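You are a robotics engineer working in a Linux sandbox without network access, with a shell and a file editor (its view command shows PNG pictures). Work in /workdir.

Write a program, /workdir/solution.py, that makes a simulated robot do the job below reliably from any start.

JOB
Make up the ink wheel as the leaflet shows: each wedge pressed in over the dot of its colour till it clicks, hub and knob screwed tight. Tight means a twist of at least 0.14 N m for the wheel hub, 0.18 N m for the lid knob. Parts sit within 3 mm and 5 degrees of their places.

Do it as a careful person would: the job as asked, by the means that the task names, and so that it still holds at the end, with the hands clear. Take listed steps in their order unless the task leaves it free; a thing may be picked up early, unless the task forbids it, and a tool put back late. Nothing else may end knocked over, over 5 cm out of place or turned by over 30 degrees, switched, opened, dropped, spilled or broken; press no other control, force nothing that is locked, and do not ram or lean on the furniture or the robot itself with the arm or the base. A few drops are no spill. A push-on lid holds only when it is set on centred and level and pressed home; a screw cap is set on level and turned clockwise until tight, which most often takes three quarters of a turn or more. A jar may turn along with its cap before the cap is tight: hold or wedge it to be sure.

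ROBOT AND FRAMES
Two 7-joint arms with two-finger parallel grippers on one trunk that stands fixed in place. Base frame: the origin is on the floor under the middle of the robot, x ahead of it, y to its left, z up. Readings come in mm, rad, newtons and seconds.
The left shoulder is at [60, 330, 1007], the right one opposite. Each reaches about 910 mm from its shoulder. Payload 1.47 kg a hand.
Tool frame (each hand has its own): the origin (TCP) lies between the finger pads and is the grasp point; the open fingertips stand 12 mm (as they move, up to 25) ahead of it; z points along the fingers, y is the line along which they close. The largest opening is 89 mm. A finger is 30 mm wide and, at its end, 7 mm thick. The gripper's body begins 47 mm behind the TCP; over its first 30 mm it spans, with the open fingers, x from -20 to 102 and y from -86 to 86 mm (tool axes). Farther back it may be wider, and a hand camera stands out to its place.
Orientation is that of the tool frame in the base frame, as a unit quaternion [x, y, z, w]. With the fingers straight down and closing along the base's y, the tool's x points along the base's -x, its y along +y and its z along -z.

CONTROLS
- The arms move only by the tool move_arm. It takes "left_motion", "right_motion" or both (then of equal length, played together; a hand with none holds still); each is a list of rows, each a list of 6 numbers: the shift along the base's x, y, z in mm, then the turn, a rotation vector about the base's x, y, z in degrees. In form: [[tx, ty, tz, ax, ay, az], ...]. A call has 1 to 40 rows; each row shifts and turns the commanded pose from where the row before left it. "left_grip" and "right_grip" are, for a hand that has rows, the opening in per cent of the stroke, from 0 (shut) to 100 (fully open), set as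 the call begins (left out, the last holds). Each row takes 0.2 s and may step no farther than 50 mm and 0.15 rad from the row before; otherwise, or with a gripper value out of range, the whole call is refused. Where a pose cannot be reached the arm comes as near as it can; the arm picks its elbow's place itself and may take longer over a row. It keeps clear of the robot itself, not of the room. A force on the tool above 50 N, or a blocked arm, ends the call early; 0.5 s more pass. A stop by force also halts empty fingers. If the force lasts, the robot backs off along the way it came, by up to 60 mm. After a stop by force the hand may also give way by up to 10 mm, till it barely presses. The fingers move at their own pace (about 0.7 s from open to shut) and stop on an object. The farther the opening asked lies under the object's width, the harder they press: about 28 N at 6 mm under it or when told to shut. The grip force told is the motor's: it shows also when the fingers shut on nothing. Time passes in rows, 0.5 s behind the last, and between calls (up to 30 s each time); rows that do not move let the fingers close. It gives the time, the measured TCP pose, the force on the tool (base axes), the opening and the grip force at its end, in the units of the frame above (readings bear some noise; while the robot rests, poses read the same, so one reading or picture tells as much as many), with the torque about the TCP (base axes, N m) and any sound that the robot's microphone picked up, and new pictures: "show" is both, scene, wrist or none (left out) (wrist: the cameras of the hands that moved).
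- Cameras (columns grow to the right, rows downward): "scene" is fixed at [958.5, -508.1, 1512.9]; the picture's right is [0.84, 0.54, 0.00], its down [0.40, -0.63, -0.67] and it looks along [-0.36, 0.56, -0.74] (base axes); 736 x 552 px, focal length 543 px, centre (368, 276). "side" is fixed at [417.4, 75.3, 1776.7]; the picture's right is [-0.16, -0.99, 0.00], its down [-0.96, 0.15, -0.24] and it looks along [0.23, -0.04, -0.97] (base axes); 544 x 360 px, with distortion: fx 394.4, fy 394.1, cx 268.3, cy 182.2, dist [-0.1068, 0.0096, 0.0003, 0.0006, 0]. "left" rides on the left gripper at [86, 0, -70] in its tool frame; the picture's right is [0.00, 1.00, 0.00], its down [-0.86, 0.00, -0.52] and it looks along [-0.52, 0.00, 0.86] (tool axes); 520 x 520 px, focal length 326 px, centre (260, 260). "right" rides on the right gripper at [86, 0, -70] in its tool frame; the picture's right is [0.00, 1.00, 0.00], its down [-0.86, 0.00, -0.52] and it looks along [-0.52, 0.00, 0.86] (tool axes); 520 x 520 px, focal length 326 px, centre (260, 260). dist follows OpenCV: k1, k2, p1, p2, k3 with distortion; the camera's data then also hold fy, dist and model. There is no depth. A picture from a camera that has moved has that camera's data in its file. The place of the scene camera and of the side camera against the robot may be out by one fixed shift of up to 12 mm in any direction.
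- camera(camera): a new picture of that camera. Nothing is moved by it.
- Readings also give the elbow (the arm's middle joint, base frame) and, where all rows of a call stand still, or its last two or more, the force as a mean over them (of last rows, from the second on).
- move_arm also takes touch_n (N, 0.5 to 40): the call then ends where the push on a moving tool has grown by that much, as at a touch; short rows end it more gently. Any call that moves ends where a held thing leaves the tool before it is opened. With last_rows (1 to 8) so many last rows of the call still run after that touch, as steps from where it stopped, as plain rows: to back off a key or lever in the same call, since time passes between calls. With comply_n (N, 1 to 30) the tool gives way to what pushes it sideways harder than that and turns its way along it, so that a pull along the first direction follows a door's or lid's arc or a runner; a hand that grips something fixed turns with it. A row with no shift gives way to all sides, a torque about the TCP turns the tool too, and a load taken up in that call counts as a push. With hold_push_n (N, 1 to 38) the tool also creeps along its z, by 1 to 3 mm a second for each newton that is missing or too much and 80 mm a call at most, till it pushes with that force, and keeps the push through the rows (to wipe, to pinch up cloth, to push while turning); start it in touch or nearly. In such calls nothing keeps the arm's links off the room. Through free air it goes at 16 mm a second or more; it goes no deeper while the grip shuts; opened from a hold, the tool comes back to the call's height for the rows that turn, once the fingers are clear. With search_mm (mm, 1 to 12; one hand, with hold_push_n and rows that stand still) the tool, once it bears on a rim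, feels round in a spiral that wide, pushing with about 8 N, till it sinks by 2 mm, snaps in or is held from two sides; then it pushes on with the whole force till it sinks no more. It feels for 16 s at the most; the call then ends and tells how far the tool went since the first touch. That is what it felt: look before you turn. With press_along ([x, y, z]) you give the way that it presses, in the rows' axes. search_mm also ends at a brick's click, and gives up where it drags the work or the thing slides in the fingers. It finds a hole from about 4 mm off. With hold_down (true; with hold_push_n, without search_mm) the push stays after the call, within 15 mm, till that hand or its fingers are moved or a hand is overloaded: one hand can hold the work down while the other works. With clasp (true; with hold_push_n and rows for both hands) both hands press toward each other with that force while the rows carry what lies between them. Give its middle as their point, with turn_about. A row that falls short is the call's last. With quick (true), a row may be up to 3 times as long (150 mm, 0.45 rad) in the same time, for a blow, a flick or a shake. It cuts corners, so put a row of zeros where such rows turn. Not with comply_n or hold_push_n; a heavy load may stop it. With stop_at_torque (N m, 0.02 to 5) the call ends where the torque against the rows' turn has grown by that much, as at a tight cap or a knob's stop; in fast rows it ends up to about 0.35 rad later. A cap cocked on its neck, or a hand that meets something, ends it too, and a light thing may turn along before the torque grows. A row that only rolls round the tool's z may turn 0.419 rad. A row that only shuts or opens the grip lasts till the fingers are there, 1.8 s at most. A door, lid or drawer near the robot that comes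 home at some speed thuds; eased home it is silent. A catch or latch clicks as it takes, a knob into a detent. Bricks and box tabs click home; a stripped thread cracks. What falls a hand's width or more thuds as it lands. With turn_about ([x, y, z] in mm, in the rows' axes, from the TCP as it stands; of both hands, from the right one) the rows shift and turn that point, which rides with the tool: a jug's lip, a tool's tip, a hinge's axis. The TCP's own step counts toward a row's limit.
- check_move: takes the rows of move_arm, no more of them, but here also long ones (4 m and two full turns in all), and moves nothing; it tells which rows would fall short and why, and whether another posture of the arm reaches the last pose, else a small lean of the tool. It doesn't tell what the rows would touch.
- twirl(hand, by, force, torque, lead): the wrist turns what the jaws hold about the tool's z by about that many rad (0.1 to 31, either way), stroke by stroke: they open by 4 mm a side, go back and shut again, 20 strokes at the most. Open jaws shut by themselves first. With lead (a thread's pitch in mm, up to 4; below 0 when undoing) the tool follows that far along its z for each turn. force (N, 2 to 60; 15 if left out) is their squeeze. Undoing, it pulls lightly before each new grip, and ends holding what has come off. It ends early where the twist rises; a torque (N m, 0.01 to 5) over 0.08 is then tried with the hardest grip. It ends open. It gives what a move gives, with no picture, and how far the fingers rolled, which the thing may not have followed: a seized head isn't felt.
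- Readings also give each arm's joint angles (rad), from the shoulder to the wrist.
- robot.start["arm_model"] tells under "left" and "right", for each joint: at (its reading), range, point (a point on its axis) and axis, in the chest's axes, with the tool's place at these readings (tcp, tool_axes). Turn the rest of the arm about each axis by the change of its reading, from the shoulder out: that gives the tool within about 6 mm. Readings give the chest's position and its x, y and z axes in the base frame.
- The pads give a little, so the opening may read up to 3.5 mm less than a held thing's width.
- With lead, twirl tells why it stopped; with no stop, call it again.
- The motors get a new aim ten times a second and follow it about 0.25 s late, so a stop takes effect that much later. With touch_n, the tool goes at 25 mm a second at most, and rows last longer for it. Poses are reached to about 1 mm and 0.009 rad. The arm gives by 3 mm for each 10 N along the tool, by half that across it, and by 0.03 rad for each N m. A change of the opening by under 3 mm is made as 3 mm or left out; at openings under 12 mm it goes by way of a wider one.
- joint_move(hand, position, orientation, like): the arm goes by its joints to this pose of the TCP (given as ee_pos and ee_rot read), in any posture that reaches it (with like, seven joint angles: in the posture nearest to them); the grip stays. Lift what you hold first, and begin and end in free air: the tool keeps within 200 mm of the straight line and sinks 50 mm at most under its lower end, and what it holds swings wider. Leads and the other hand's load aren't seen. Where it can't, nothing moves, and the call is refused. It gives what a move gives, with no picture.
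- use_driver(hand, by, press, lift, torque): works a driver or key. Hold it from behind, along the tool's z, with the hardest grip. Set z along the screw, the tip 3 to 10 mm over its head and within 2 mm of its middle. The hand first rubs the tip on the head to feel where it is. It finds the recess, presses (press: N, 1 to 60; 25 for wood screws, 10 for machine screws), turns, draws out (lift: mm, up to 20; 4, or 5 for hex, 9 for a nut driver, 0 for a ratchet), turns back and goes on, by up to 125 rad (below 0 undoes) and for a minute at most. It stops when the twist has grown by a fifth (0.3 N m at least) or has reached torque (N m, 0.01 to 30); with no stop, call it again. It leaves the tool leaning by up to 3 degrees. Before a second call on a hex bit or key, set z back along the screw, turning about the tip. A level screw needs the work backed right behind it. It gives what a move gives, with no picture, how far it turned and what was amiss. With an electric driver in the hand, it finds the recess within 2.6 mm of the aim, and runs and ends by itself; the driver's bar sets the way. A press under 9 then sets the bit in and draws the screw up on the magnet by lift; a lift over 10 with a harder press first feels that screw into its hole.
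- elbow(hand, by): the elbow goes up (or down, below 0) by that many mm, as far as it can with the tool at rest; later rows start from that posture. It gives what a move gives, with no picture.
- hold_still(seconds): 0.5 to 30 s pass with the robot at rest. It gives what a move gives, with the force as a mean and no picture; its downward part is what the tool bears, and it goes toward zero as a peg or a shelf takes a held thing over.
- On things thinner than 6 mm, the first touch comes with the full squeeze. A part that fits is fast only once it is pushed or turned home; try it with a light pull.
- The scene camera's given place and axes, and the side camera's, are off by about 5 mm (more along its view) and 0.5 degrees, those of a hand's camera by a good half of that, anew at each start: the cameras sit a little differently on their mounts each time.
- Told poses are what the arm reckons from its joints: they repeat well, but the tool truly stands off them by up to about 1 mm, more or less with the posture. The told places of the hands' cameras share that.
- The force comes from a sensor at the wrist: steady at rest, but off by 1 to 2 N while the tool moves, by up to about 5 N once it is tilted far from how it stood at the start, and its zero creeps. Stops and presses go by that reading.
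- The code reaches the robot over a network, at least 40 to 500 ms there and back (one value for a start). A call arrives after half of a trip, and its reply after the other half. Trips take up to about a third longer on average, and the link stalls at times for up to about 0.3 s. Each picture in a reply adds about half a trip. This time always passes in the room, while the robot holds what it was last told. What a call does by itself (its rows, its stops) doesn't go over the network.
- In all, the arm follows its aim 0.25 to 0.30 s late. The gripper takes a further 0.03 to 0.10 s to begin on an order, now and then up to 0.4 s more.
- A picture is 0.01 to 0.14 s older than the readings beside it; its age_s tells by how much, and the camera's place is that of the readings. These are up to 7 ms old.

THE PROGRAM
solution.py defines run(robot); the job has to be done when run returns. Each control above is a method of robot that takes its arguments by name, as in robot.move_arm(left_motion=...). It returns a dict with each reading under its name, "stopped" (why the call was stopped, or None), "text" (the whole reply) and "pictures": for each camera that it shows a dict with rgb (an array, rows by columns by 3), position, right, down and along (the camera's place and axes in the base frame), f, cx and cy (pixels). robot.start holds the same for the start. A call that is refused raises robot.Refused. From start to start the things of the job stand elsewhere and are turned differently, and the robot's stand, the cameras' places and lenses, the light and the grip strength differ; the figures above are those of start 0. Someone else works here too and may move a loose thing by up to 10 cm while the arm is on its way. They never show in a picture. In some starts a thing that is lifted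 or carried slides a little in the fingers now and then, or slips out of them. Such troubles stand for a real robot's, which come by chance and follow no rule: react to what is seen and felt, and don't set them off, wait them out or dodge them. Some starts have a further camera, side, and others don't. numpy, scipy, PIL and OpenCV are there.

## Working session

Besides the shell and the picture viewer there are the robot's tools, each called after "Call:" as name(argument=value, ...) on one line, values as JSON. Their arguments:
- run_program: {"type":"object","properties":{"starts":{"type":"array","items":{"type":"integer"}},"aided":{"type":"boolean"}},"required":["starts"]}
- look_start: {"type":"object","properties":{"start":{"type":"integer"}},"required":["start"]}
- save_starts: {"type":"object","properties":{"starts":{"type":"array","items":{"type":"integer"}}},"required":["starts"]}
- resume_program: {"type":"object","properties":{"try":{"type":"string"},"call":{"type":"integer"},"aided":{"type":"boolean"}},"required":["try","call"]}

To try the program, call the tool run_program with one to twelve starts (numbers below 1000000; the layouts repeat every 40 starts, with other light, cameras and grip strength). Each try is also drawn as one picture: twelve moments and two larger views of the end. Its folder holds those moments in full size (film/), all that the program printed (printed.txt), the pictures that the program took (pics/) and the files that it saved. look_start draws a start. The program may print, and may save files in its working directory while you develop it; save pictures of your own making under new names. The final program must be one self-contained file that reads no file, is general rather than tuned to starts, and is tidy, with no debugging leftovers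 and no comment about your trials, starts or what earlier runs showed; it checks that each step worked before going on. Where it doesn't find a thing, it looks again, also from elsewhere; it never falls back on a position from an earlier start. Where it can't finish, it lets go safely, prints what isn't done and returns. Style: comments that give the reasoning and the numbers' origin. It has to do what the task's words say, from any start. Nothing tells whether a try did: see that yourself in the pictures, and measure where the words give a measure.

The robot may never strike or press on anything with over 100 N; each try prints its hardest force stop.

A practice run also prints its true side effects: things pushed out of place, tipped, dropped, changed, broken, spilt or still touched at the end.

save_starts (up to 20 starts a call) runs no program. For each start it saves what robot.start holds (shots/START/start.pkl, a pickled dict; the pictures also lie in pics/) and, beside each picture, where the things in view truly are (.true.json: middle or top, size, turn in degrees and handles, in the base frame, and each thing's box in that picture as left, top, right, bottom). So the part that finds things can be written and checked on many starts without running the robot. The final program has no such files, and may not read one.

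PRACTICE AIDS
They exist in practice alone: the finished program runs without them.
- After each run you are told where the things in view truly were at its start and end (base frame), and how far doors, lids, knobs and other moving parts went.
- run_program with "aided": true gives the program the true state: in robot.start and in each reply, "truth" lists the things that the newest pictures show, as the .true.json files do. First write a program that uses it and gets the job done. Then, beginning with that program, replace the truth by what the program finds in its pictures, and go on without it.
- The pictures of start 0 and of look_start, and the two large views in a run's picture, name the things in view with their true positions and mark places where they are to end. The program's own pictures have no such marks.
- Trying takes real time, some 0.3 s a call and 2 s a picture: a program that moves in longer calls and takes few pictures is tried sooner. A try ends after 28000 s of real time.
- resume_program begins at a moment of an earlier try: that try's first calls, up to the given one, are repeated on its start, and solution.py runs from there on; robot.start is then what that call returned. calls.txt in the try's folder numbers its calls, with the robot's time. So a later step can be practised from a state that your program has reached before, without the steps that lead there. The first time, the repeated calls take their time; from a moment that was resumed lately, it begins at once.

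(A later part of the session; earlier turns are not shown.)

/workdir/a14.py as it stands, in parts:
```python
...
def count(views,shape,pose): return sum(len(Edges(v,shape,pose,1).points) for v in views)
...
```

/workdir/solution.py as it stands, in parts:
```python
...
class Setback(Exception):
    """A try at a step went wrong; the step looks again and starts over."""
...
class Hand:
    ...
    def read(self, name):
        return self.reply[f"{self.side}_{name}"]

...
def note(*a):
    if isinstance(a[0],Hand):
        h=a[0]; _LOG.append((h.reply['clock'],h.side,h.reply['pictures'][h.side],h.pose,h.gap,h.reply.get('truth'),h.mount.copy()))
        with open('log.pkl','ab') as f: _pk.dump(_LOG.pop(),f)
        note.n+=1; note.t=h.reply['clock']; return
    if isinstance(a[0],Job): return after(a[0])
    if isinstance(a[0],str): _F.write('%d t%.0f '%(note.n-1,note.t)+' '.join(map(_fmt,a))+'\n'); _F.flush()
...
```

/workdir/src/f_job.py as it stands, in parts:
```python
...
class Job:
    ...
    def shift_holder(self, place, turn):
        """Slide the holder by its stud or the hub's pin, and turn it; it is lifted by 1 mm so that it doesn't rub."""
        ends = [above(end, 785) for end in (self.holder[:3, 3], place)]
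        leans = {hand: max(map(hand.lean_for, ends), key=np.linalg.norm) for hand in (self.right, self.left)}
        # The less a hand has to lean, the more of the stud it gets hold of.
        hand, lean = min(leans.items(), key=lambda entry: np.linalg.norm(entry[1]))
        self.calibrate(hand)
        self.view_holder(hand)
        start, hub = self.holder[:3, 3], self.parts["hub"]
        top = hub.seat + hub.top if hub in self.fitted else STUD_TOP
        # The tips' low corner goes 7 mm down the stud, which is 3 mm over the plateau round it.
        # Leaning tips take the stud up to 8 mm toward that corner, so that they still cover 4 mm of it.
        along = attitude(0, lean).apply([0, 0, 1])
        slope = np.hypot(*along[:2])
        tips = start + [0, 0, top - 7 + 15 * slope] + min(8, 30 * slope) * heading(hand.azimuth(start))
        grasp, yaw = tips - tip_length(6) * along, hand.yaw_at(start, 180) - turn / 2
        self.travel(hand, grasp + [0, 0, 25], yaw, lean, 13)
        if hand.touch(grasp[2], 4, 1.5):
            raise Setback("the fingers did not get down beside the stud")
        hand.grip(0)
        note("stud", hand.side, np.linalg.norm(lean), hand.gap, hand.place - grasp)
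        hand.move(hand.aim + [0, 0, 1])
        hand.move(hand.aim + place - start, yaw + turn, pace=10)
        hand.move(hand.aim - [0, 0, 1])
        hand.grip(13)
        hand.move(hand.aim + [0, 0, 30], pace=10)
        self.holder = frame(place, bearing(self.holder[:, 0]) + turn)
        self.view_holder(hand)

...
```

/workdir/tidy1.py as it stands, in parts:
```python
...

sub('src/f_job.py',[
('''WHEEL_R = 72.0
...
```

Call:
run_program(starts=[213,253,217,3004], aided=true)

```text
start 213: the program ran to its end; ended at 470 s after 219 calls; force stops 0; side effects: none; picture: runs/038_start213/film.png
truly, at the start (base frame, mm): round pad holder middle [738.0, 74.0, 759.0], turned 11.0 degrees; ink wedge middle [658.0, 375.0, 765.0], turned -87.0 degrees; ink wedge middle [753.0, 355.0, 765.0], turned -42.0 degrees; ink wedge middle [686.0, 216.0, 765.0], turned -95.0 degrees; ink wedge middle [734.0, 475.0, 765.0], turned 33.0 degrees; ink wedge middle [767.0, 238.0, 765.0], turned 78.0 degrees; ink wedge middle [662.0, 315.0, 765.0], turned -57.0 degrees; ink wedge middle [731.0, 412.0, 765.0], turned -27.0 degrees; ink wedge middle [662.0, 480.0, 765.0], turned -108.0 degrees; ink wedge middle [748.0, 291.0, 765.0], turned 63.0 degrees; wheel lid middle [684.0, -271.0, 773.0], turned -66.0 degrees; wheel hub middle [718.0, -67.0, 781.0], turned -20.0 degrees; lid knob middle [626.0, -120.0, 764.0], turned 149.0 degrees; ink wedge tray middle [704.0, 353.0, 755.0], turned -82.0 degrees; lid tray middle [704.0, -195.0, 755.0], turned -89.0 degrees
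truly, at the end (base frame, mm): round pad holder middle [737.0, 72.0, 759.0], turned 9.0 degrees; ink wedge middle [658.0, 375.0, 765.0], turned -87.0 degrees; ink wedge middle [753.0, 355.0, 765.0], turned -42.0 degrees; ink wedge middle [686.0, 216.0, 765.0], turned -95.0 degrees; ink wedge middle [734.0, 475.0, 765.0], turned 33.0 degrees; ink wedge middle [767.0, 238.0, 765.0], turned 78.0 degrees; ink wedge middle [662.0, 315.0, 765.0], turned -57.0 degrees; ink wedge middle [731.0, 412.0, 765.0], turned -27.0 degrees; ink wedge middle [662.0, 480.0, 765.0], turned -108.0 degrees; ink wedge middle [748.0, 291.0, 765.0], turned 63.0 degrees; wheel lid middle [684.0, -271.0, 773.0], turned -66.0 degrees; wheel hub middle [718.0, -67.0, 781.0], turned -20.0 degrees; lid knob middle [626.0, -120.0, 764.0], turned 149.0 degrees; ink wedge tray middle [704.0, 353.0, 755.0], turned -82.0 degrees; lid tray middle [704.0, -195.0, 755.0], turned -89.0 degrees
right inset 0 lean 18 touch 0 gap 7.6 7.6 err [-0.3 -1.4 -1.3] miss 1 
left inset 1 lean 3 touch 0 gap 7.6 7.6 err [-0.9 -1.  -0.7] miss 1 
right inset 1 lean 18 touch 0 gap 7.6 7.6 err [ 0.5 -1.1 -1. ] miss 1 
left inset 1 lean 3 touch 0 gap 7.6 7.6 err [ 0.3  1.4 -0.2] miss 2 
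right inset 0 lean 19 touch 0 gap 6.8 0.0 err [-0.2  0.2  0.4] miss 73 it slipped out of the fingers
left inset 1 lean 3 touch 0 gap 7.6 7.6 err [-0.6  1.1 -0.1] miss 2 
right inset 1 lean 19 touch 0 gap 7.6 7.6 err [-0.2 -0.2  0.2] miss 1 
left inset 1 lean 3 touch 0 gap 7.6 7.6 err [0.1 0.4 0.5] miss 2 
left inset 1 lean 3 touch 0 gap 0.0 0.0 err [-0.  -1.1  0.3] miss 20 
left inset 1 lean 3 touch 0 gap 7.6 7.6 err [-0.2 -1.3  0.1] miss 2

start 253: the program ran to its end; ended at 423 s after 213 calls; force stops 0; side effects: none; picture: runs/038_start253/film.png
truly, at the start (base frame, mm): round pad holder middle [738.0, 74.0, 759.0], turned 11.0 degrees; ink wedge middle [658.0, 375.0, 765.0], turned -87.0 degrees; ink wedge middle [753.0, 355.0, 765.0], turned -42.0 degrees; ink wedge middle [686.0, 216.0, 765.0], turned -95.0 degrees; ink wedge middle [734.0, 475.0, 765.0], turned 33.0 degrees; ink wedge middle [767.0, 238.0, 765.0], turned 78.0 degrees; ink wedge middle [662.0, 315.0, 765.0], turned -57.0 degrees; ink wedge middle [731.0, 412.0, 765.0], turned -27.0 degrees; ink wedge middle [662.0, 480.0, 765.0], turned -108.0 degrees; ink wedge middle [748.0, 291.0, 765.0], turned 63.0 degrees; wheel lid middle [684.0, -271.0, 773.0], turned -66.0 degrees; wheel hub middle [718.0, -67.0, 781.0], turned -20.0 degrees; lid knob middle [626.0, -120.0, 764.0], turned 149.0 degrees; ink wedge tray middle [704.0, 353.0, 755.0], turned -82.0 degrees
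truly, at the end (base frame, mm): round pad holder middle [737.0, 74.0, 759.0], turned 12.0 degrees; ink wedge middle [658.0, 375.0, 765.0], turned -87.0 degrees; ink wedge middle [753.0, 355.0, 765.0], turned -42.0 degrees; ink wedge middle [686.0, 216.0, 765.0], turned -95.0 degrees; ink wedge middle [734.0, 475.0, 765.0], turned 33.0 degrees; ink wedge middle [767.0, 238.0, 765.0], turned 78.0 degrees; ink wedge middle [662.0, 315.0, 765.0], turned -57.0 degrees; ink wedge middle [731.0, 412.0, 765.0], turned -27.0 degrees; ink wedge middle [662.0, 480.0, 765.0], turned -108.0 degrees; ink wedge middle [748.0, 291.0, 765.0], turned 63.0 degrees; wheel lid middle [684.0, -271.0, 773.0], turned -66.0 degrees; wheel hub middle [718.0, -67.0, 781.0], turned -20.0 degrees; lid knob middle [626.0, -120.0, 764.0], turned 149.0 degrees; ink wedge tray middle [704.0, 353.0, 755.0], turned -82.0 degrees; lid tray middle [704.0, -195.0, 755.0], turned -89.0 degrees
right inset 0 lean 19 touch 0 gap 7.6 7.6 err [ 0.8  1.1 -1.2] miss 0 
left inset 1 lean 2 touch 0 gap 7.6 7.6 err [-0.4 -1.  -0.5] miss 1 
right inset 1 lean 18 touch 0 gap 7.6 7.6 err [-0.3 -0.8 -0.2] miss 1 
left inset 1 lean 2 touch 0 gap 7.6 7.6 err [-0.6 -0.9 -0.6] miss 1 
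right inset 0 lean 19 touch 0 gap 7.6 7.6 err [-0.5 -1.  -0.8] miss 1 
left inset 1 lean 2 touch 0 gap 7.6 7.6 err [-0.6  0.6 -0.1] miss 2 
right inset 1 lean 19 touch 0 gap 7.6 7.6 err [-1.1  0.2 -0.9] miss 1 
left inset 1 lean 2 touch 0 gap 7.6 7.6 err [ 0.1  0.2 -0.6] miss 2 
left inset 1 lean 2 touch 0 gap 7.6 7.6 err [-0.3  1.1  0. ] miss 3 
left inset 1 lean 2 touch 0 gap 7.6 7.6 err [ 0.1 -1.5 -0.8] miss 1

start 217: the program ran to its end; ended at 372 s after 192 calls; force stops 0; side effects: none; picture: runs/038_start217/film.png
truly, at the start (base frame, mm): round pad holder middle [735.0, -17.0, 759.0], turned 24.0 degrees; ink wedge middle [677.0, 362.0, 765.0], turned -98.0 degrees; ink wedge middle [765.0, 323.0, 765.0], turned -54.0 degrees; ink wedge middle [662.0, 217.0, 765.0], turned -106.0 degrees; ink wedge middle [772.0, 444.0, 765.0], turned 21.0 degrees; ink wedge middle [756.0, 206.0, 765.0], turned 66.0 degrees; ink wedge middle [637.0, 281.0, 765.0], turned 177.0 degrees; ink wedge middle [756.0, 384.0, 765.0], turned -39.0 degrees; ink wedge middle [669.0, 445.0, 765.0], turned -105.0 degrees; ink wedge middle [748.0, 262.0, 765.0], turned 51.0 degrees; wheel lid middle [683.0, -365.0, 773.0], turned 18.0 degrees; wheel hub middle [746.0, -194.0, 781.0], turned -93.0 degrees; lid knob middle [686.0, -204.0, 764.0], turned 157.0 degrees; lid tray middle [698.0, -301.0, 755.0], turned -93.0 degrees
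truly, at the end (base frame, mm): round pad holder middle [734.0, -18.0, 759.0], turned 24.0 degrees; ink wedge middle [677.0, 362.0, 765.0], turned -98.0 degrees; ink wedge middle [765.0, 323.0, 765.0], turned -54.0 degrees; ink wedge middle [662.0, 217.0, 765.0], turned -106.0 degrees; ink wedge middle [772.0, 444.0, 765.0], turned 21.0 degrees; ink wedge middle [756.0, 206.0, 765.0], turned 66.0 degrees; ink wedge middle [637.0, 281.0, 765.0], turned 177.0 degrees; ink wedge middle [756.0, 384.0, 765.0], turned -39.0 degrees; ink wedge middle [669.0, 445.0, 765.0], turned -105.0 degrees; ink wedge middle [748.0, 262.0, 765.0], turned 51.0 degrees; wheel lid middle [683.0, -365.0, 773.0], turned 18.0 degrees; wheel hub middle [746.0, -194.0, 781.0], turned -93.0 degrees; lid knob middle [686.0, -204.0, 764.0], turned 157.0 degrees; lid tray middle [698.0, -301.0, 755.0], turned -93.0 degrees; ink wedge tray middle [717.0, 332.0, 755.0], turned -94.0 degrees
right inset 0 lean 7 touch 0 gap 7.6 7.6 err [ 0.6 -1.2 -1.5] miss 1 
right inset 1 lean 7 touch 0 gap 7.6 7.6 err [ 1.4 -1.4 -1.5] miss 2 
right inset 1 lean 7 touch 0 gap 7.6 7.6 err [-0.1  0.5 -0.3] miss 1 
right inset 1 lean 7 touch 0 gap 7.6 7.6 err [-0.9  0.6 -1. ] miss 1 
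right inset 0 lean 7 touch 0 gap 7.6 7.6 err [-0.2  0.3 -1.2] miss 1 
right inset 1 lean 7 touch 0 gap 7.6 7.6 err [-0.   0.4 -1.2] miss 0 
right inset 1 lean 7 touch 0 gap 7.6 7.6 err [-0.3 -0.1 -1.8] miss 0 
right inset 1 lean 7 touch 0 gap 7.6 7.6 err [-0.3 -0.5 -2. ] miss 1 
left inset 1 lean 10 touch 0 gap 7.6 7.6 err [ 0.1  1.7 -0. ] miss 3 
right inset 1 lean 7 touch 0 gap 7.6 7.6 err [-0.  -0.1 -0. ] miss 0

start 3004: the program ran to its end; ended at 357 s after 192 calls; force stops 0; side effects: none; picture: runs/038_start3004/film.png
truly, at the start (base frame, mm): round pad holder middle [737.0, -137.0, 759.0], turned 75.0 degrees; ink wedge middle [620.0, 187.0, 765.0], turned -97.0 degrees; ink wedge middle [710.0, 150.0, 765.0], turned -52.0 degrees; ink wedge middle [617.0, 62.0, 765.0], turned -7.0 degrees; ink wedge middle [744.0, 289.0, 765.0], turned 133.0 degrees; ink wedge middle [703.0, 33.0, 765.0], turned 68.0 degrees; ink wedge middle [613.0, 128.0, 765.0], turned -67.0 degrees; ink wedge middle [699.0, 211.0, 765.0], turned -37.0 degrees; ink wedge middle [599.0, 254.0, 765.0], turned -95.0 degrees; ink wedge middle [694.0, 88.0, 765.0], turned 53.0 degrees; wheel lid middle [646.0, -451.0, 773.0], turned -111.0 degrees; wheel hub middle [671.0, -309.0, 781.0], turned -152.0 degrees; lid knob middle [586.0, -273.0, 764.0], turned 132.0 degrees; ink wedge tray middle [661.0, 157.0, 755.0], turned -92.0 degrees; lid tray middle [656.0, -412.0, 755.0], turned -85.0 degrees
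truly, at the end (base frame, mm): round pad holder middle [736.0, -137.0, 759.0], turned 75.0 degrees; ink wedge middle [620.0, 187.0, 765.0], turned -97.0 degrees; ink wedge middle [710.0, 150.0, 765.0], turned -52.0 degrees; ink wedge middle [617.0, 62.0, 765.0], turned -7.0 degrees; ink wedge middle [744.0, 289.0, 765.0], turned 133.0 degrees; ink wedge middle [703.0, 33.0, 765.0], turned 68.0 degrees; ink wedge middle [613.0, 128.0, 765.0], turned -67.0 degrees; ink wedge middle [699.0, 211.0, 765.0], turned -37.0 degrees; ink wedge middle [599.0, 254.0, 765.0], turned -95.0 degrees; ink wedge middle [694.0, 88.0, 765.0], turned 53.0 degrees; wheel lid middle [646.0, -451.0, 773.0], turned -111.0 degrees; wheel hub middle [671.0, -309.0, 781.0], turned -152.0 degrees; lid knob middle [586.0, -273.0, 764.0], turned 132.0 degrees; lid tray middle [656.0, -412.0, 755.0], turned -85.0 degrees; ink wedge tray middle [661.0, 157.0, 755.0], turned -92.0 degrees
right inset 0 lean 0 touch 0 gap 0.0 0.0 err [-0.2 -0.4  1.2] miss 48 it slipped out of the fingers
right inset 1 lean 0 touch 0 gap 7.7 7.7 err [ 0.   0.3 -0.9] miss 1 
right inset 1 lean 0 touch 0 gap 7.7 7.7 err [-0.5 -0.5 -1.5] miss 1 
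right inset 1 lean 0 touch 0 gap 7.7 7.7 err [-0.  -0.7 -2.1] miss 1 
right inset 0 lean 0 touch 0 gap 7.7 7.7 err [-0.1  0.1  0.2] miss 0 
right inset 1 lean 0 touch 0 gap 7.7 7.7 err [ 0.1  0.2 -0.5] miss 1 
right inset 1 lean 0 touch 0 gap 7.7 7.7 err [ 0.5 -0.1 -1.1] miss 1 
right inset 1 lean 0 touch 0 gap 7.7 7.7 err [ 0.1 -0.1 -1.7] miss 0 
left inset 1 lean 28 touch 0 gap 6.7 0.0 err [0.3 1.1 1. ] miss 74 it slipped out of the fingers
right inset 1 lean 0 touch 0 gap 7.7 7.7 err [ 0.2  0.4 -2.2] miss 0
```

```bash
cd /workdir && python3 - <<'E'
p='src/f_job.py'
t=open(p).read()
old='''        note("stud", hand.side, np.linalg.norm(lean), hand.gap, hand.place - grasp)
'''
assert t.count(old)==1
t=t.replace(old,old+'''        if hand.gap < 2:  # stud and pin are 6 mm thick or more, and the pads give by 3.5
            raise Setback("the fingers did not close on the stud")
''')
open(p,'w').write(t)
E
python3 build.py && diff final_v3.py solution.py; python3 -c "import solution"; awk 'length>120' solution.py | wc -l; cp solution.py final_v4.py; md5sum solution.py
```

```text
1621 lines
1046c1046,1048
<         """Find how a camera sits on its hand, from four views of the holder."""
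---
>         """Find how a camera sits on its hand, from four views of the holder, unless that is known."""
>         if hand.mount.any():
>             return
1102c1104,1108
<         hand, hub = self.right, self.parts["hub"]
---
>         ends = [above(end, 785) for end in (self.holder[:3, 3], place)]
>         leans = {hand: max(map(hand.lean_for, ends), key=np.linalg.norm) for hand in (self.right, self.left)}
>         # The less a hand has to lean, the more of the stud it gets hold of.
>         hand, lean = min(leans.items(), key=lambda entry: np.linalg.norm(entry[1]))
>         self.calibrate(hand)
1104,1107c1110
<         start = self.holder[:3, 3]
<         lean = hand.lean_for(above(start, 785))
<         along = attitude(0, lean).apply([0, 0, 1])
<         # The tips' low corner goes 7 mm down the stud, which is 3 mm over the plateau round it.
---
>         start, hub = self.holder[:3, 3], self.parts["hub"]
1109,1110c1112,1117
<         grasp = start + [0, 0, top - 7 + 15 * np.hypot(*along[:2])] - tip_length(6) * along
<         yaw = hand.yaw_at(start, 180 + turn / 2)
---
>         # The tips' low corner goes 7 mm down the stud, which is 3 mm over the plateau round it.
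>         # Leaning tips take the stud up to 8 mm toward that corner, so that they still cover 4 mm of it.
>         along = attitude(0, lean).apply([0, 0, 1])
>         slope = np.hypot(*along[:2])
>         tips = start + [0, 0, top - 7 + 15 * slope] + min(8, 30 * slope) * heading(hand.azimuth(start))
>         grasp, yaw = tips - tip_length(6) * along, hand.yaw_at(start, 180) - turn / 2
1114a1122,1123
>         if hand.gap < 2:  # stud and pin are 6 mm thick or more, and the pads give by 3.5
>             raise Setback("the fingers did not close on the stud")
1129,1130c1138
<         if not self.right.mount.any():
<             self.calibrate(self.right)
---
>         self.calibrate(self.right)
1139,1140c1147
<         if not self.left.mount.any():
<             self.calibrate(self.left)
---
>         self.calibrate(self.left)
0
2dd8feb02344d2b5a88c83462989d16e  solution.py
```

Call:
run_program(starts=[293,333,313,297,284,291,308,319,320,329,305,316])

```text
start 293: the program ran to its end; ended at 1518 s after 647 calls; force stops 0; side effects: none; picture: runs/039_start293/film.png
truly, at the start (base frame, mm): round pad holder middle [738.0, 74.0, 759.0], turned 11.0 degrees; ink wedge middle [658.0, 375.0, 765.0], turned -87.0 degrees; ink wedge middle [753.0, 355.0, 765.0], turned -42.0 degrees; ink wedge middle [686.0, 216.0, 765.0], turned -95.0 degrees; ink wedge middle [734.0, 475.0, 765.0], turned 33.0 degrees; ink wedge middle [767.0, 238.0, 765.0], turned 78.0 degrees; ink wedge middle [662.0, 315.0, 765.0], turned -57.0 degrees; ink wedge middle [731.0, 412.0, 765.0], turned -27.0 degrees; ink wedge middle [662.0, 480.0, 765.0], turned -108.0 degrees; ink wedge middle [748.0, 291.0, 765.0], turned 63.0 degrees; wheel lid middle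 [684.0, -271.0, 773.0], turned -66.0 degrees; wheel hub middle [718.0, -67.0, 781.0], turned -20.0 degrees; lid knob middle [626.0, -120.0, 764.0], turned 149.0 degrees; lid tray middle [704.0, -195.0, 755.0], turned -89.0 degrees
truly, at the end (base frame, mm): round pad holder middle [650.0, 63.0, 759.0], turned -76.0 degrees; ink wedge middle [692.0, 73.0, 765.0], turned -76.0 degrees; ink wedge middle [694.0, 40.0, 765.0], turned -77.0 degrees; ink wedge middle [671.0, 23.0, 765.0], turned -76.0 degrees; ink wedge middle [633.0, 17.0, 765.0], turned -76.0 degrees; ink wedge middle [614.0, 32.0, 765.0], turned -76.0 degrees; ink wedge middle [603.0, 73.0, 765.0], turned -76.0 degrees; ink wedge middle [614.0, 96.0, 765.0], turned -76.0 degrees; ink wedge middle [650.0, 108.0, 765.0], turned -76.0 degrees; ink wedge middle [679.0, 104.0, 765.0], turned -76.0 degrees; wheel lid middle [650.0, 63.0, 783.0], turned -52.0 degrees; wheel hub middle [650.0, 63.0, 786.0], turned -36.0 degrees; lid knob middle [650.0, 63.0, 810.0], turned 131.0 degrees; ink wedge tray middle [704.0, 353.0, 755.0], turned -82.0 degrees; lid tray middle [705.0, -195.0, 755.0], turned -89.0 degrees
green wedge: the fingers landed on something
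green wedge: the fingers landed on something
The ink wheel is made up.

start 333: the program ran to its end; ended at 1516 s after 654 calls; force stops 0; side effects: none; picture: runs/039_start333/film.png
truly, at the start (base frame, mm): round pad holder middle [738.0, 74.0, 759.0], turned 11.0 degrees; ink wedge middle [658.0, 375.0, 765.0], turned -87.0 degrees; ink wedge middle [753.0, 355.0, 765.0], turned -42.0 degrees; ink wedge middle [686.0, 216.0, 765.0], turned -95.0 degrees; ink wedge middle [734.0, 475.0, 765.0], turned 33.0 degrees; ink wedge middle [767.0, 238.0, 765.0], turned 78.0 degrees; ink wedge middle [662.0, 316.0, 765.0], turned -57.0 degrees; ink wedge middle [731.0, 413.0, 765.0], turned -27.0 degrees; ink wedge middle [662.0, 480.0, 765.0], turned -108.0 degrees; ink wedge middle [748.0, 291.0, 765.0], turned 63.0 degrees; wheel lid middle [684.0, -271.0, 773.0], turned -66.0 degrees; wheel hub middle [718.0, -67.0, 781.0], turned -20.0 degrees; lid knob middle [626.0, -120.0, 764.0], turned 149.0 degrees
truly, at the end (base frame, mm): round pad holder middle [647.0, 60.0, 759.0], turned -46.0 degrees; ink wedge middle [678.0, 90.0, 765.0], turned -46.0 degrees; ink wedge middle [697.0, 62.0, 765.0], turned -46.0 degrees; ink wedge middle [685.0, 36.0, 765.0], turned -46.0 degrees; ink wedge middle [655.0, 12.0, 765.0], turned -46.0 degrees; ink wedge middle [630.0, 15.0, 765.0], turned -46.0 degrees; ink wedge middle [601.0, 46.0, 765.0], turned -46.0 degrees; ink wedge middle [599.0, 70.0, 765.0], turned -47.0 degrees; ink wedge middle [624.0, 99.0, 765.0], turned -46.0 degrees; ink wedge middle [651.0, 110.0, 765.0], turned -46.0 degrees; wheel lid middle [647.0, 60.0, 783.0], turned -74.0 degrees; wheel hub middle [647.0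, 60.0, 786.0], turned -5.0 degrees; lid knob middle [647.0, 60.0, 810.0], turned 163.0 degrees; ink wedge tray middle [704.0, 353.0, 755.0], turned -82.0 degrees; lid tray middle [705.0, -194.0, 755.0], turned -89.0 degrees
green wedge: it has slid in the fingers
lid: it slipped out of the fingers
lid: the fingers landed on something
The ink wheel is made up.

start 313: the program ran to its end; ended at 1114 s after 538 calls; force stops 0; side effects: none; picture: runs/039_start313/film.png
truly, at the start (base frame, mm): round pad holder middle [697.0, 51.0, 759.0], turned -99.0 degrees; ink wedge middle [652.0, 401.0, 765.0], turned -101.0 degrees; ink wedge middle [738.0, 358.0, 765.0], turned -56.0 degrees; ink wedge middle [639.0, 276.0, 765.0], turned -11.0 degrees; ink wedge middle [750.0, 478.0, 765.0], turned 19.0 degrees; ink wedge middle [723.0, 241.0, 765.0], turned 64.0 degrees; ink wedge middle [640.0, 342.0, 765.0], turned -71.0 degrees; ink wedge middle [732.0, 419.0, 765.0], turned -41.0 degrees; ink wedge middle [657.0, 467.0, 765.0], turned 4.0 degrees; ink wedge middle [718.0, 297.0, 765.0], turned 49.0 degrees; wheel lid middle [710.0, -311.0, 773.0], turned -115.0 degrees; wheel hub middle [739.0, -122.0, 781.0], turned 23.0 degrees; lid knob middle [665.0, -171.0, 764.0], turned -100.0 degrees
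truly, at the end (base frame, mm): round pad holder middle [655.0, 45.0, 759.0], turned -124.0 degrees; ink wedge middle [691.0, 21.0, 765.0], turned -123.0 degrees; ink wedge middle [668.0, -3.0, 765.0], turned -124.0 degrees; ink wedge middle [640.0, 3.0, 765.0], turned -124.0 degrees; ink wedge middle [610.0, 26.0, 765.0], turned -124.0 degrees; ink wedge middle [608.0, 51.0, 765.0], turned -124.0 degrees; ink wedge middle [632.0, 86.0, 765.0], turned -124.0 degrees; ink wedge middle [655.0, 94.0, 765.0], turned -124.0 degrees; ink wedge middle [689.0, 75.0, 765.0], turned -124.0 degrees; ink wedge middle [705.0, 51.0, 765.0], turned -123.0 degrees; wheel lid middle [655.0, 45.0, 783.0], turned -34.0 degrees; wheel hub middle [655.0, 45.0, 786.0], turned 73.0 degrees; lid knob middle [655.0, 45.0, 810.0], turned -46.0 degrees; ink wedge tray middle [690.0, 368.0, 755.0], turned -96.0 degrees; lid tray middle [692.0, -254.0, 755.0], turned -88.0 degrees
The ink wheel is made up.

start 297: the program ran to its end; ended at 1883 s after 745 calls; force stops 0; side effects: none; picture: runs/039_start297/film.png
truly, at the start (base frame, mm): round pad holder middle [735.0, -17.0, 759.0], turned 24.0 degrees; ink wedge middle [677.0, 362.0, 765.0], turned -98.0 degrees; ink wedge middle [765.0, 323.0, 765.0], turned -54.0 degrees; ink wedge middle [662.0, 217.0, 765.0], turned -106.0 degrees; ink wedge middle [772.0, 444.0, 765.0], turned 21.0 degrees; ink wedge middle [756.0, 206.0, 765.0], turned 66.0 degrees; ink wedge middle [637.0, 281.0, 765.0], turned 177.0 degrees; ink wedge middle [756.0, 384.0, 765.0], turned -39.0 degrees; ink wedge middle [669.0, 445.0, 765.0], turned -105.0 degrees; ink wedge middle [748.0, 262.0, 765.0], turned 51.0 degrees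; wheel lid middle [683.0, -365.0, 773.0], turned 18.0 degrees; wheel hub middle [746.0, -194.0, 781.0], turned -93.0 degrees; lid knob middle [686.0, -204.0, 764.0], turned 157.0 degrees; lid tray middle [698.0, -301.0, 755.0], turned -93.0 degrees
truly, at the end (base frame, mm): round pad holder middle [687.0, -12.0, 759.0], turned -75.0 degrees; ink wedge middle [728.0, -1.0, 765.0], turned -75.0 degrees; ink wedge middle [731.0, -34.0, 765.0], turned -75.0 degrees; ink wedge middle [709.0, -51.0, 765.0], turned -75.0 degrees; ink wedge middle [671.0, -59.0, 765.0], turned -75.0 degrees; ink wedge middle [651.0, -44.0, 765.0], turned -75.0 degrees; ink wedge middle [640.0, -3.0, 765.0], turned -75.0 degrees; ink wedge middle [650.0, 20.0, 765.0], turned -75.0 degrees; ink wedge middle [686.0, 33.0, 765.0], turned -75.0 degrees; ink wedge middle [714.0, 29.0, 765.0], turned -75.0 degrees; wheel lid middle [686.0, -13.0, 783.0], turned 66.0 degrees; wheel hub middle [687.0, -12.0, 786.0], turned -72.0 degrees; lid knob middle [687.0, -12.0, 810.0], turned 176.0 degrees; lid tray middle [698.0, -301.0, 755.0], turned -93.0 degrees; ink wedge tray middle [717.0, 332.0, 755.0], turned -94.0 degrees
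orange wedge: it slipped out of the fingers
green wedge: it slipped out of the fingers
The ink wheel is made up.

start 284: the program ran to its end; ended at 1476 s after 694 calls; force stops 0; side effects: none; picture: runs/039_start284/film.png
truly, at the start (base frame, mm): round pad holder middle [737.0, -137.0, 759.0], turned 75.0 degrees; ink wedge middle [620.0, 187.0, 765.0], turned -97.0 degrees; ink wedge middle [710.0, 150.0, 765.0], turned -52.0 degrees; ink wedge middle [617.0, 62.0, 765.0], turned -7.0 degrees; ink wedge middle [744.0, 289.0, 765.0], turned 133.0 degrees; ink wedge middle [703.0, 33.0, 765.0], turned 68.0 degrees; ink wedge middle [613.0, 128.0, 765.0], turned -67.0 degrees; ink wedge middle [699.0, 211.0, 765.0], turned -37.0 degrees; ink wedge middle [599.0, 254.0, 765.0], turned -95.0 degrees; ink wedge middle [694.0, 88.0, 765.0], turned 53.0 degrees; wheel lid middle [646.0, -451.0, 773.0], turned -111.0 degrees; wheel hub middle [671.0, -309.0, 781.0], turned -152.0 degrees; lid knob middle [586.0, -273.0, 764.0], turned 132.0 degrees; ink wedge tray middle [661.0, 157.0, 755.0], turned -92.0 degrees; lid tray middle [656.0, -412.0, 755.0], turned -85.0 degrees
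truly, at the end (base frame, mm): round pad holder middle [654.0, -79.0, 759.0], turned -84.0 degrees; ink wedge middle [697.0, -74.0, 765.0], turned -84.0 degrees; ink wedge middle [695.0, -107.0, 765.0], turned -84.0 degrees; ink wedge middle [670.0, -121.0, 765.0], turned -84.0 degrees; ink wedge middle [631.0, -122.0, 765.0], turned -84.0 degrees; ink wedge middle [614.0, -104.0, 765.0], turned -84.0 degrees; ink wedge middle [609.0, -62.0, 765.0], turned -84.0 degrees; ink wedge middle [622.0, -41.0, 765.0], turned -84.0 degrees; ink wedge middle [660.0, -34.0, 765.0], turned -84.0 degrees; ink wedge middle [688.0, -42.0, 765.0], turned -84.0 degrees; wheel lid middle [655.0, -79.0, 783.0], turned -59.0 degrees; wheel hub middle [654.0, -79.0, 786.0], turned -129.0 degrees; lid knob middle [654.0, -79.0, 810.0], turned 158.0 degrees; lid tray middle [656.0, -412.0, 755.0], turned -85.0 degrees; ink wedge tray middle [661.0, 157.0, 755.0], turned -92.0 degrees
pink wedge: it slipped out of the fingers
The ink wheel is made up.

start 291: the program ran to its end; ended at 1339 s after 667 calls; force stops 0; side effects: none; picture: runs/039_start291/film.png
truly, at the start (base frame, mm): round pad holder middle [731.0, -104.0, 759.0], turned 106.0 degrees; ink wedge middle [676.0, 243.0, 765.0], turned -98.0 degrees; ink wedge middle [765.0, 205.0, 765.0], turned -53.0 degrees; ink wedge middle [677.0, 71.0, 765.0], turned 139.0 degrees; ink wedge middle [770.0, 327.0, 765.0], turned 22.0 degrees; ink wedge middle [747.0, 67.0, 765.0], turned -26.0 degrees; ink wedge middle [660.0, 157.0, 765.0], turned 139.0 degrees; ink wedge middle [755.0, 266.0, 765.0], turned -38.0 degrees; ink wedge middle [678.0, 310.0, 765.0], turned 7.0 degrees; ink wedge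 middle [749.0, 144.0, 765.0], turned 52.0 degrees; wheel lid middle [682.0, -463.0, 773.0], turned 158.0 degrees; wheel hub middle [744.0, -271.0, 781.0], turned -88.0 degrees; lid knob middle [691.0, -312.0, 764.0], turned 67.0 degrees; ink wedge tray middle [717.0, 213.0, 755.0], turned -93.0 degrees
truly, at the end (base frame, mm): round pad holder middle [670.0, -65.0, 759.0], turned -76.0 degrees; ink wedge middle [712.0, -55.0, 765.0], turned -76.0 degrees; ink wedge middle [714.0, -88.0, 765.0], turned -76.0 degrees; ink wedge middle [691.0, -105.0, 765.0], turned -76.0 degrees; ink wedge middle [653.0, -111.0, 765.0], turned -77.0 degrees; ink wedge middle [633.0, -96.0, 765.0], turned -76.0 degrees; ink wedge middle [623.0, -54.0, 765.0], turned -76.0 degrees; ink wedge middle [634.0, -32.0, 765.0], turned -76.0 degrees; ink wedge middle [670.0, -20.0, 765.0], turned -77.0 degrees; ink wedge middle [698.0, -24.0, 765.0], turned -76.0 degrees; wheel lid middle [670.0, -64.0, 783.0], turned -151.0 degrees; wheel hub middle [670.0, -65.0, 786.0], turned -62.0 degrees; lid knob middle [670.0, -65.0, 810.0], turned 103.0 degrees; lid tray middle [706.0, -382.0, 755.0], turned -88.0 degrees; ink wedge tray middle [717.0, 213.0, 755.0], turned -93.0 degrees
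The ink wheel is made up.

start 308: the program ran to its end; ended at 1650 s after 742 calls; force stops 0; side effects: none; picture: runs/039_start308/film.png
truly, at the start (base frame, mm): round pad holder middle [697.0, -146.0, 759.0], turned 167.0 degrees; ink wedge middle [631.0, 181.0, 765.0], turned -101.0 degrees; ink wedge middle [718.0, 138.0, 765.0], turned -56.0 degrees; ink wedge middle [579.0, 21.0, 765.0], turned -9.0 degrees; ink wedge middle [729.0, 259.0, 765.0], turned 19.0 degrees; ink wedge middle [703.0, 22.0, 765.0], turned 64.0 degrees; ink wedge middle [584.0, 89.0, 765.0], turned 14.0 degrees; ink wedge middle [711.0, 200.0, 765.0], turned -41.0 degrees; ink wedge middle [611.0, 253.0, 765.0], turned -151.0 degrees; ink wedge middle [698.0, 78.0, 765.0], turned 49.0 degrees; wheel lid middle [654.0, -403.0, 773.0], turned -5.0 degrees; wheel hub middle [674.0, -281.0, 781.0], turned -62.0 degrees; lid knob middle [582.0, -277.0, 764.0], turned -20.0 degrees; lid tray middle [659.0, -418.0, 755.0], turned -89.0 degrees
truly, at the end (base frame, mm): round pad holder middle [642.0, -95.0, 759.0], turned -80.0 degrees; ink wedge middle [684.0, -88.0, 765.0], turned -80.0 degrees; ink wedge middle [685.0, -121.0, 765.0], turned -80.0 degrees; ink wedge middle [660.0, -136.0, 765.0], turned -79.0 degrees; ink wedge middle [622.0, -140.0, 765.0], turned -80.0 degrees; ink wedge middle [604.0, -124.0, 765.0], turned -80.0 degrees; ink wedge middle [596.0, -82.0, 765.0], turned -79.0 degrees; ink wedge middle [607.0, -60.0, 765.0], turned -79.0 degrees; ink wedge middle [645.0, -51.0, 765.0], turned -80.0 degrees; ink wedge middle [673.0, -56.0, 765.0], turned -80.0 degrees; wheel lid middle [642.0, -95.0, 783.0], turned 51.0 degrees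; wheel hub middle [642.0, -95.0, 786.0], turned -71.0 degrees; lid knob middle [642.0, -95.0, 810.0], turned 4.0 degrees; lid tray middle [662.0, -420.0, 755.0], turned -90.0 degrees; ink wedge tray middle [670.0, 149.0, 755.0], turned -96.0 degrees
yellow wedge: the fingers did not close on it
wheel hub: it slipped out of the fingers
The ink wheel is made up.

start 319: the program ran to its end; ended at 1541 s after 741 calls; force stops 0; side effects: none; picture: runs/039_start319/film.png
truly, at the start (base frame, mm): round pad holder middle [714.0, -81.0, 759.0], turned -162.0 degrees; ink wedge middle [582.0, 250.0, 765.0], turned -167.0 degrees; ink wedge middle [680.0, 196.0, 765.0], turned -50.0 degrees; ink wedge middle [593.0, 75.0, 765.0], turned 80.0 degrees; ink wedge middle [679.0, 317.0, 765.0], turned 25.0 degrees; ink wedge middle [678.0, 79.0, 765.0], turned 70.0 degrees; ink wedge middle [549.0, 143.0, 765.0], turned 57.0 degrees; ink wedge middle [667.0, 256.0, 765.0], turned -35.0 degrees; ink wedge middle [589.0, 326.0, 765.0], turned -40.0 degrees; ink wedge middle [667.0, 133.0, 765.0], turned 55.0 degrees; wheel lid middle [648.0, -458.0, 773.0], turned 50.0 degrees; wheel hub middle [639.0, -278.0, 781.0], turned 95.0 degrees; lid knob middle [581.0, -309.0, 764.0], turned 17.0 degrees; ink wedge tray middle [631.0, 201.0, 755.0], turned -90.0 degrees; lid tray middle [646.0, -383.0, 755.0], turned -93.0 degrees
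truly, at the end (base frame, mm): round pad holder middle [672.0, -43.0, 759.0], turned -38.0 degrees; ink wedge middle [698.0, -9.0, 765.0], turned -38.0 degrees; ink wedge middle [721.0, -33.0, 765.0], turned -38.0 degrees; ink wedge middle [713.0, -61.0, 765.0], turned -38.0 degrees; ink wedge middle [687.0, -89.0, 765.0], turned -38.0 degrees; ink wedge middle [662.0, -89.0, 765.0], turned -38.0 degrees; ink wedge middle [629.0, -63.0, 765.0], turned -38.0 degrees; ink wedge middle [623.0, -39.0, 765.0], turned -38.0 degrees; ink wedge middle [644.0, -7.0, 765.0], turned -38.0 degrees; ink wedge middle [669.0, 7.0, 765.0], turned -38.0 degrees; wheel lid middle [672.0, -42.0, 783.0], turned 138.0 degrees; wheel hub middle [672.0, -43.0, 786.0], turned 160.0 degrees; lid knob middle [672.0, -43.0, 810.0], turned -114.0 degrees; lid tray middle [645.0, -385.0, 755.0], turned -93.0 degrees; ink wedge tray middle [631.0, 201.0, 755.0], turned -90.0 degrees
lid knob: it slipped out of the fingers
lid knob: it slipped out of the fingers
The ink wheel is made up.

start 320: the program ran to its end; ended at 1239 s after 624 calls; force stops 0; side effects: none; picture: runs/039_start320/film.png
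truly, at the start (base frame, mm): round pad holder middle [698.0, 12.0, 759.0], turned -85.0 degrees; ink wedge middle [637.0, 297.0, 765.0], turned -93.0 degrees; ink wedge middle [729.0, 266.0, 765.0], turned -48.0 degrees; ink wedge middle [608.0, 156.0, 765.0], turned 117.0 degrees; ink wedge middle [724.0, 387.0, 765.0], turned 27.0 degrees; ink wedge middle [730.0, 149.0, 765.0], turned 72.0 degrees; ink wedge middle [634.0, 237.0, 765.0], turned -63.0 degrees; ink wedge middle [714.0, 326.0, 765.0], turned -33.0 degrees; ink wedge middle [634.0, 364.0, 765.0], turned 12.0 degrees; ink wedge middle [717.0, 203.0, 765.0], turned 57.0 degrees; wheel lid middle [635.0, -287.0, 773.0], turned -86.0 degrees; wheel hub middle [681.0, -128.0, 781.0], turned 154.0 degrees; lid knob middle [568.0, -126.0, 764.0], turned 79.0 degrees; lid tray middle [634.0, -261.0, 755.0], turned -86.0 degrees; ink wedge tray middle [680.0, 270.0, 755.0], turned -88.0 degrees
truly, at the end (base frame, mm): round pad holder middle [683.0, -5.0, 759.0], turned -47.0 degrees; ink wedge middle [714.0, 24.0, 765.0], turned -47.0 degrees; ink wedge middle [732.0, -4.0, 765.0], turned -47.0 degrees; ink wedge middle [720.0, -30.0, 765.0], turned -48.0 degrees; ink wedge middle [690.0, -54.0, 765.0], turned -47.0 degrees; ink wedge middle [666.0, -50.0, 765.0], turned -47.0 degrees; ink wedge middle [637.0, -19.0, 765.0], turned -48.0 degrees; ink wedge middle [635.0, 6.0, 765.0], turned -47.0 degrees; ink wedge middle [661.0, 34.0, 765.0], turned -47.0 degrees; ink wedge middle [687.0, 44.0, 765.0], turned -47.0 degrees; wheel lid middle [683.0, -6.0, 783.0], turned -21.0 degrees; wheel hub middle [683.0, -5.0, 786.0], turned -165.0 degrees; lid knob middle [683.0, -5.0, 810.0], turned 112.0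 degrees; lid tray middle [634.0, -261.0, 755.0], turned -85.0 degrees; ink wedge tray middle [680.0, 270.0, 755.0], turned -88.0 degrees
The ink wheel is made up.

start 329: the program ran to its end; ended at 1342 s after 604 calls; force stops 0; side effects: none; picture: runs/039_start329/film.png
truly, at the start (base frame, mm): round pad holder middle [582.0, -100.0, 759.0], turned 120.0 degrees; ink wedge middle [556.0, 231.0, 765.0], turned -94.0 degrees; ink wedge middle [647.0, 199.0, 765.0], turned -49.0 degrees; ink wedge middle [526.0, 97.0, 765.0], turned -104.0 degrees; ink wedge middle [644.0, 321.0, 765.0], turned 26.0 degrees; ink wedge middle [647.0, 82.0, 765.0], turned 71.0 degrees; ink wedge middle [552.0, 172.0, 765.0], turned -64.0 degrees; ink wedge middle [633.0, 259.0, 765.0], turned -34.0 degrees; ink wedge middle [553.0, 298.0, 765.0], turned 11.0 degrees; ink wedge middle [635.0, 137.0, 765.0], turned 56.0 degrees; wheel lid middle [595.0, -436.0, 773.0], turned -25.0 degrees; wheel hub middle [661.0, -282.0, 781.0], turned -89.0 degrees; lid knob middle [600.0, -300.0, 764.0], turned 55.0 degrees; ink wedge tray middle [598.0, 204.0, 755.0], turned -89.0 degrees; lid tray middle [620.0, -392.0, 755.0], turned -89.0 degrees
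truly, at the end (base frame, mm): round pad holder middle [588.0, -102.0, 759.0], turned -84.0 degrees; ink wedge middle [631.0, -97.0, 765.0], turned -84.0 degrees; ink wedge middle [629.0, -131.0, 765.0], turned -84.0 degrees; ink wedge middle [604.0, -144.0, 765.0], turned -84.0 degrees; ink wedge middle [565.0, -146.0, 765.0], turned -84.0 degrees; ink wedge middle [548.0, -128.0, 765.0], turned -83.0 degrees; ink wedge middle [543.0, -86.0, 765.0], turned -84.0 degrees; ink wedge middle [556.0, -65.0, 765.0], turned -84.0 degrees; ink wedge middle [594.0, -58.0, 765.0], turned -84.0 degrees; ink wedge middle [622.0, -65.0, 765.0], turned -84.0 degrees; wheel lid middle [588.0, -102.0, 783.0], turned 23.0 degrees; wheel hub middle [588.0, -102.0, 786.0], turned -64.0 degrees; lid knob middle [588.0, -102.0, 810.0], turned 71.0 degrees; lid tray middle [620.0, -392.0, 755.0], turned -89.0 degrees; ink wedge tray middle [598.0, 204.0, 755.0], turned -89.0 degrees
orange wedge: it slipped out of the fingers
The ink wheel is made up.

start 305: the program ran to its end; ended at 1333 s after 684 calls; force stops 0; side effects: none; picture: runs/039_start305/film.png
truly, at the start (base frame, mm): round pad holder middle [691.0, -54.0, 759.0], turned 25.0 degrees; ink wedge middle [669.0, 306.0, 765.0], turned -87.0 degrees; ink wedge middle [763.0, 286.0, 765.0], turned -42.0 degrees; ink wedge middle [693.0, 169.0, 765.0], turned -162.0 degrees; ink wedge middle [745.0, 406.0, 765.0], turned 33.0 degrees; ink wedge middle [778.0, 169.0, 765.0], turned 78.0 degrees; ink wedge middle [672.0, 247.0, 765.0], turned -57.0 degrees; ink wedge middle [742.0, 344.0, 765.0], turned -27.0 degrees; ink wedge middle [657.0, 372.0, 765.0], turned 18.0 degrees; ink wedge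 middle [759.0, 222.0, 765.0], turned 63.0 degrees; wheel lid middle [740.0, -381.0, 773.0], turned -98.0 degrees; wheel hub middle [749.0, -238.0, 781.0], turned 109.0 degrees; lid knob middle [623.0, -263.0, 764.0], turned 132.0 degrees; lid tray middle [713.0, -376.0, 755.0], turned -87.0 degrees; ink wedge tray middle [714.0, 284.0, 755.0], turned -82.0 degrees
truly, at the end (base frame, mm): round pad holder middle [684.0, -43.0, 759.0], turned -120.0 degrees; ink wedge middle [721.0, -65.0, 765.0], turned -120.0 degrees; ink wedge middle [700.0, -91.0, 765.0], turned -120.0 degrees; ink wedge middle [672.0, -87.0, 765.0], turned -120.0 degrees; ink wedge middle [640.0, -65.0, 765.0], turned -120.0 degrees; ink wedge middle [636.0, -41.0, 765.0], turned -120.0 degrees; ink wedge middle [657.0, -4.0, 765.0], turned -120.0 degrees; ink wedge middle [680.0, 5.0, 765.0], turned -120.0 degrees; ink wedge middle [715.0, -11.0, 765.0], turned -120.0 degrees; ink wedge middle [733.0, -33.0, 765.0], turned -119.0 degrees; wheel lid middle [684.0, -44.0, 783.0], turned -89.0 degrees; wheel hub middle [684.0, -43.0, 786.0], turned 87.0 degrees; lid knob middle [684.0, -43.0, 810.0], turned 115.0 degrees; lid tray middle [714.0, -377.0, 755.0], turned -87.0 degrees; ink wedge tray middle [714.0, 284.0, 755.0], turned -82.0 degrees
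The ink wheel is made up.

start 316: the program ran to its end; ended at 1759 s after 751 calls; force stops 0; side effects: none; picture: runs/039_start316/film.png
truly, at the start (base frame, mm): round pad holder middle [691.0, -43.0, 759.0], turned -72.0 degrees; ink wedge middle [610.0, 269.0, 765.0], turned -96.0 degrees; ink wedge middle [700.0, 234.0, 765.0], turned -51.0 degrees; ink wedge middle [570.0, 103.0, 765.0], turned 24.0 degrees; ink wedge middle [702.0, 355.0, 765.0], turned 24.0 degrees; ink wedge middle [695.0, 116.0, 765.0], turned 69.0 degrees; ink wedge middle [604.0, 210.0, 765.0], turned -66.0 degrees; ink wedge middle [689.0, 294.0, 765.0], turned -36.0 degrees; ink wedge middle [600.0, 365.0, 765.0], turned 102.0 degrees; ink wedge middle [686.0, 172.0, 765.0], turned 54.0 degrees; wheel lid middle [636.0, -405.0, 773.0], turned 125.0 degrees; wheel hub middle [651.0, -212.0, 781.0], turned -115.0 degrees; lid knob middle [557.0, -240.0, 764.0], turned -52.0 degrees; ink wedge tray middle [652.0, 240.0, 755.0], turned -91.0 degrees
truly, at the end (base frame, mm): round pad holder middle [687.0, -18.0, 759.0], turned -81.0 degrees; ink wedge middle [730.0, -11.0, 765.0], turned -81.0 degrees; ink wedge middle [729.0, -44.0, 765.0], turned -81.0 degrees; ink wedge middle [705.0, -59.0, 765.0], turned -81.0 degrees; ink wedge middle [666.0, -62.0, 765.0], turned -81.0 degrees; ink wedge middle [648.0, -45.0, 765.0], turned -81.0 degrees; ink wedge middle [642.0, -3.0, 765.0], turned -81.0 degrees; ink wedge middle [654.0, 18.0, 765.0], turned -81.0 degrees; ink wedge middle [691.0, 27.0, 765.0], turned -81.0 degrees; ink wedge middle [719.0, 21.0, 765.0], turned -81.0 degrees; wheel lid middle [687.0, -18.0, 783.0], turned 178.0 degrees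; wheel hub middle [687.0, -18.0, 786.0], turned -99.0 degrees; lid knob middle [687.0, -18.0, 810.0], turned -34.0 degrees; lid tray middle [653.0, -337.0, 755.0], turned -84.0 degrees; ink wedge tray middle [652.0, 240.0, 755.0], turned -91.0 degrees
yellow wedge: it slipped out of the fingers
orange wedge: it slipped out of the fingers
The ink wheel is made up.
```

```bash
cd /workdir; md5sum solution.py final_v4.py; grep -n -i -E "note\(|truth|open\(|pickle|trial|earlier run|start [0-9]|debug|TODO" solution.py; sed -n 1,32p solution.py
```

```text
2dd8feb02344d2b5a88c83462989d16e  solution.py
2dd8feb02344d2b5a88c83462989d16e  final_v4.py
498:    """Whether a wedge that seems to stand about level at this pose is in truth upside down.
"""Make up the ink wheel: nine wedges with the left hand, then hub, lid and knob with the right.

Every part is found by laying a model of its edges on the hand cameras' pictures. The pockets leave
under 1 mm of play, so each camera's mount is first calibrated on the holder, and the last millimetres
are made by touch. Each step is checked; after a setback the step looks again and starts over.

Lengths are in mm, angles in degrees, forces in N, twists in N m. Poses are 4 x 4 matrices.
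"""
from collections import namedtuple
from itertools import product

import cv2
import numpy as np
from scipy.optimize import least_squares
from scipy.spatial.transform import Rotation

TABLE = 750.0  # the table's top, by touch
TRAY = 755.0   # the trays' floor; their rims are 5 mm higher
OPEN = 88.9    # the fingers' widest gap
SPARE = 8.0    # reach that is kept in hand, since the arm's model is good to about 6 mm


# Geometry

def heading(angle):
    """The level unit vector(s) at this many degrees from +x."""
    a = np.radians(angle)
    return np.stack([np.cos(a), np.sin(a), 0 * a], -1)


def bearing(v):
    return float(np.degrees(np.arctan2(v[1], v[0])))
```

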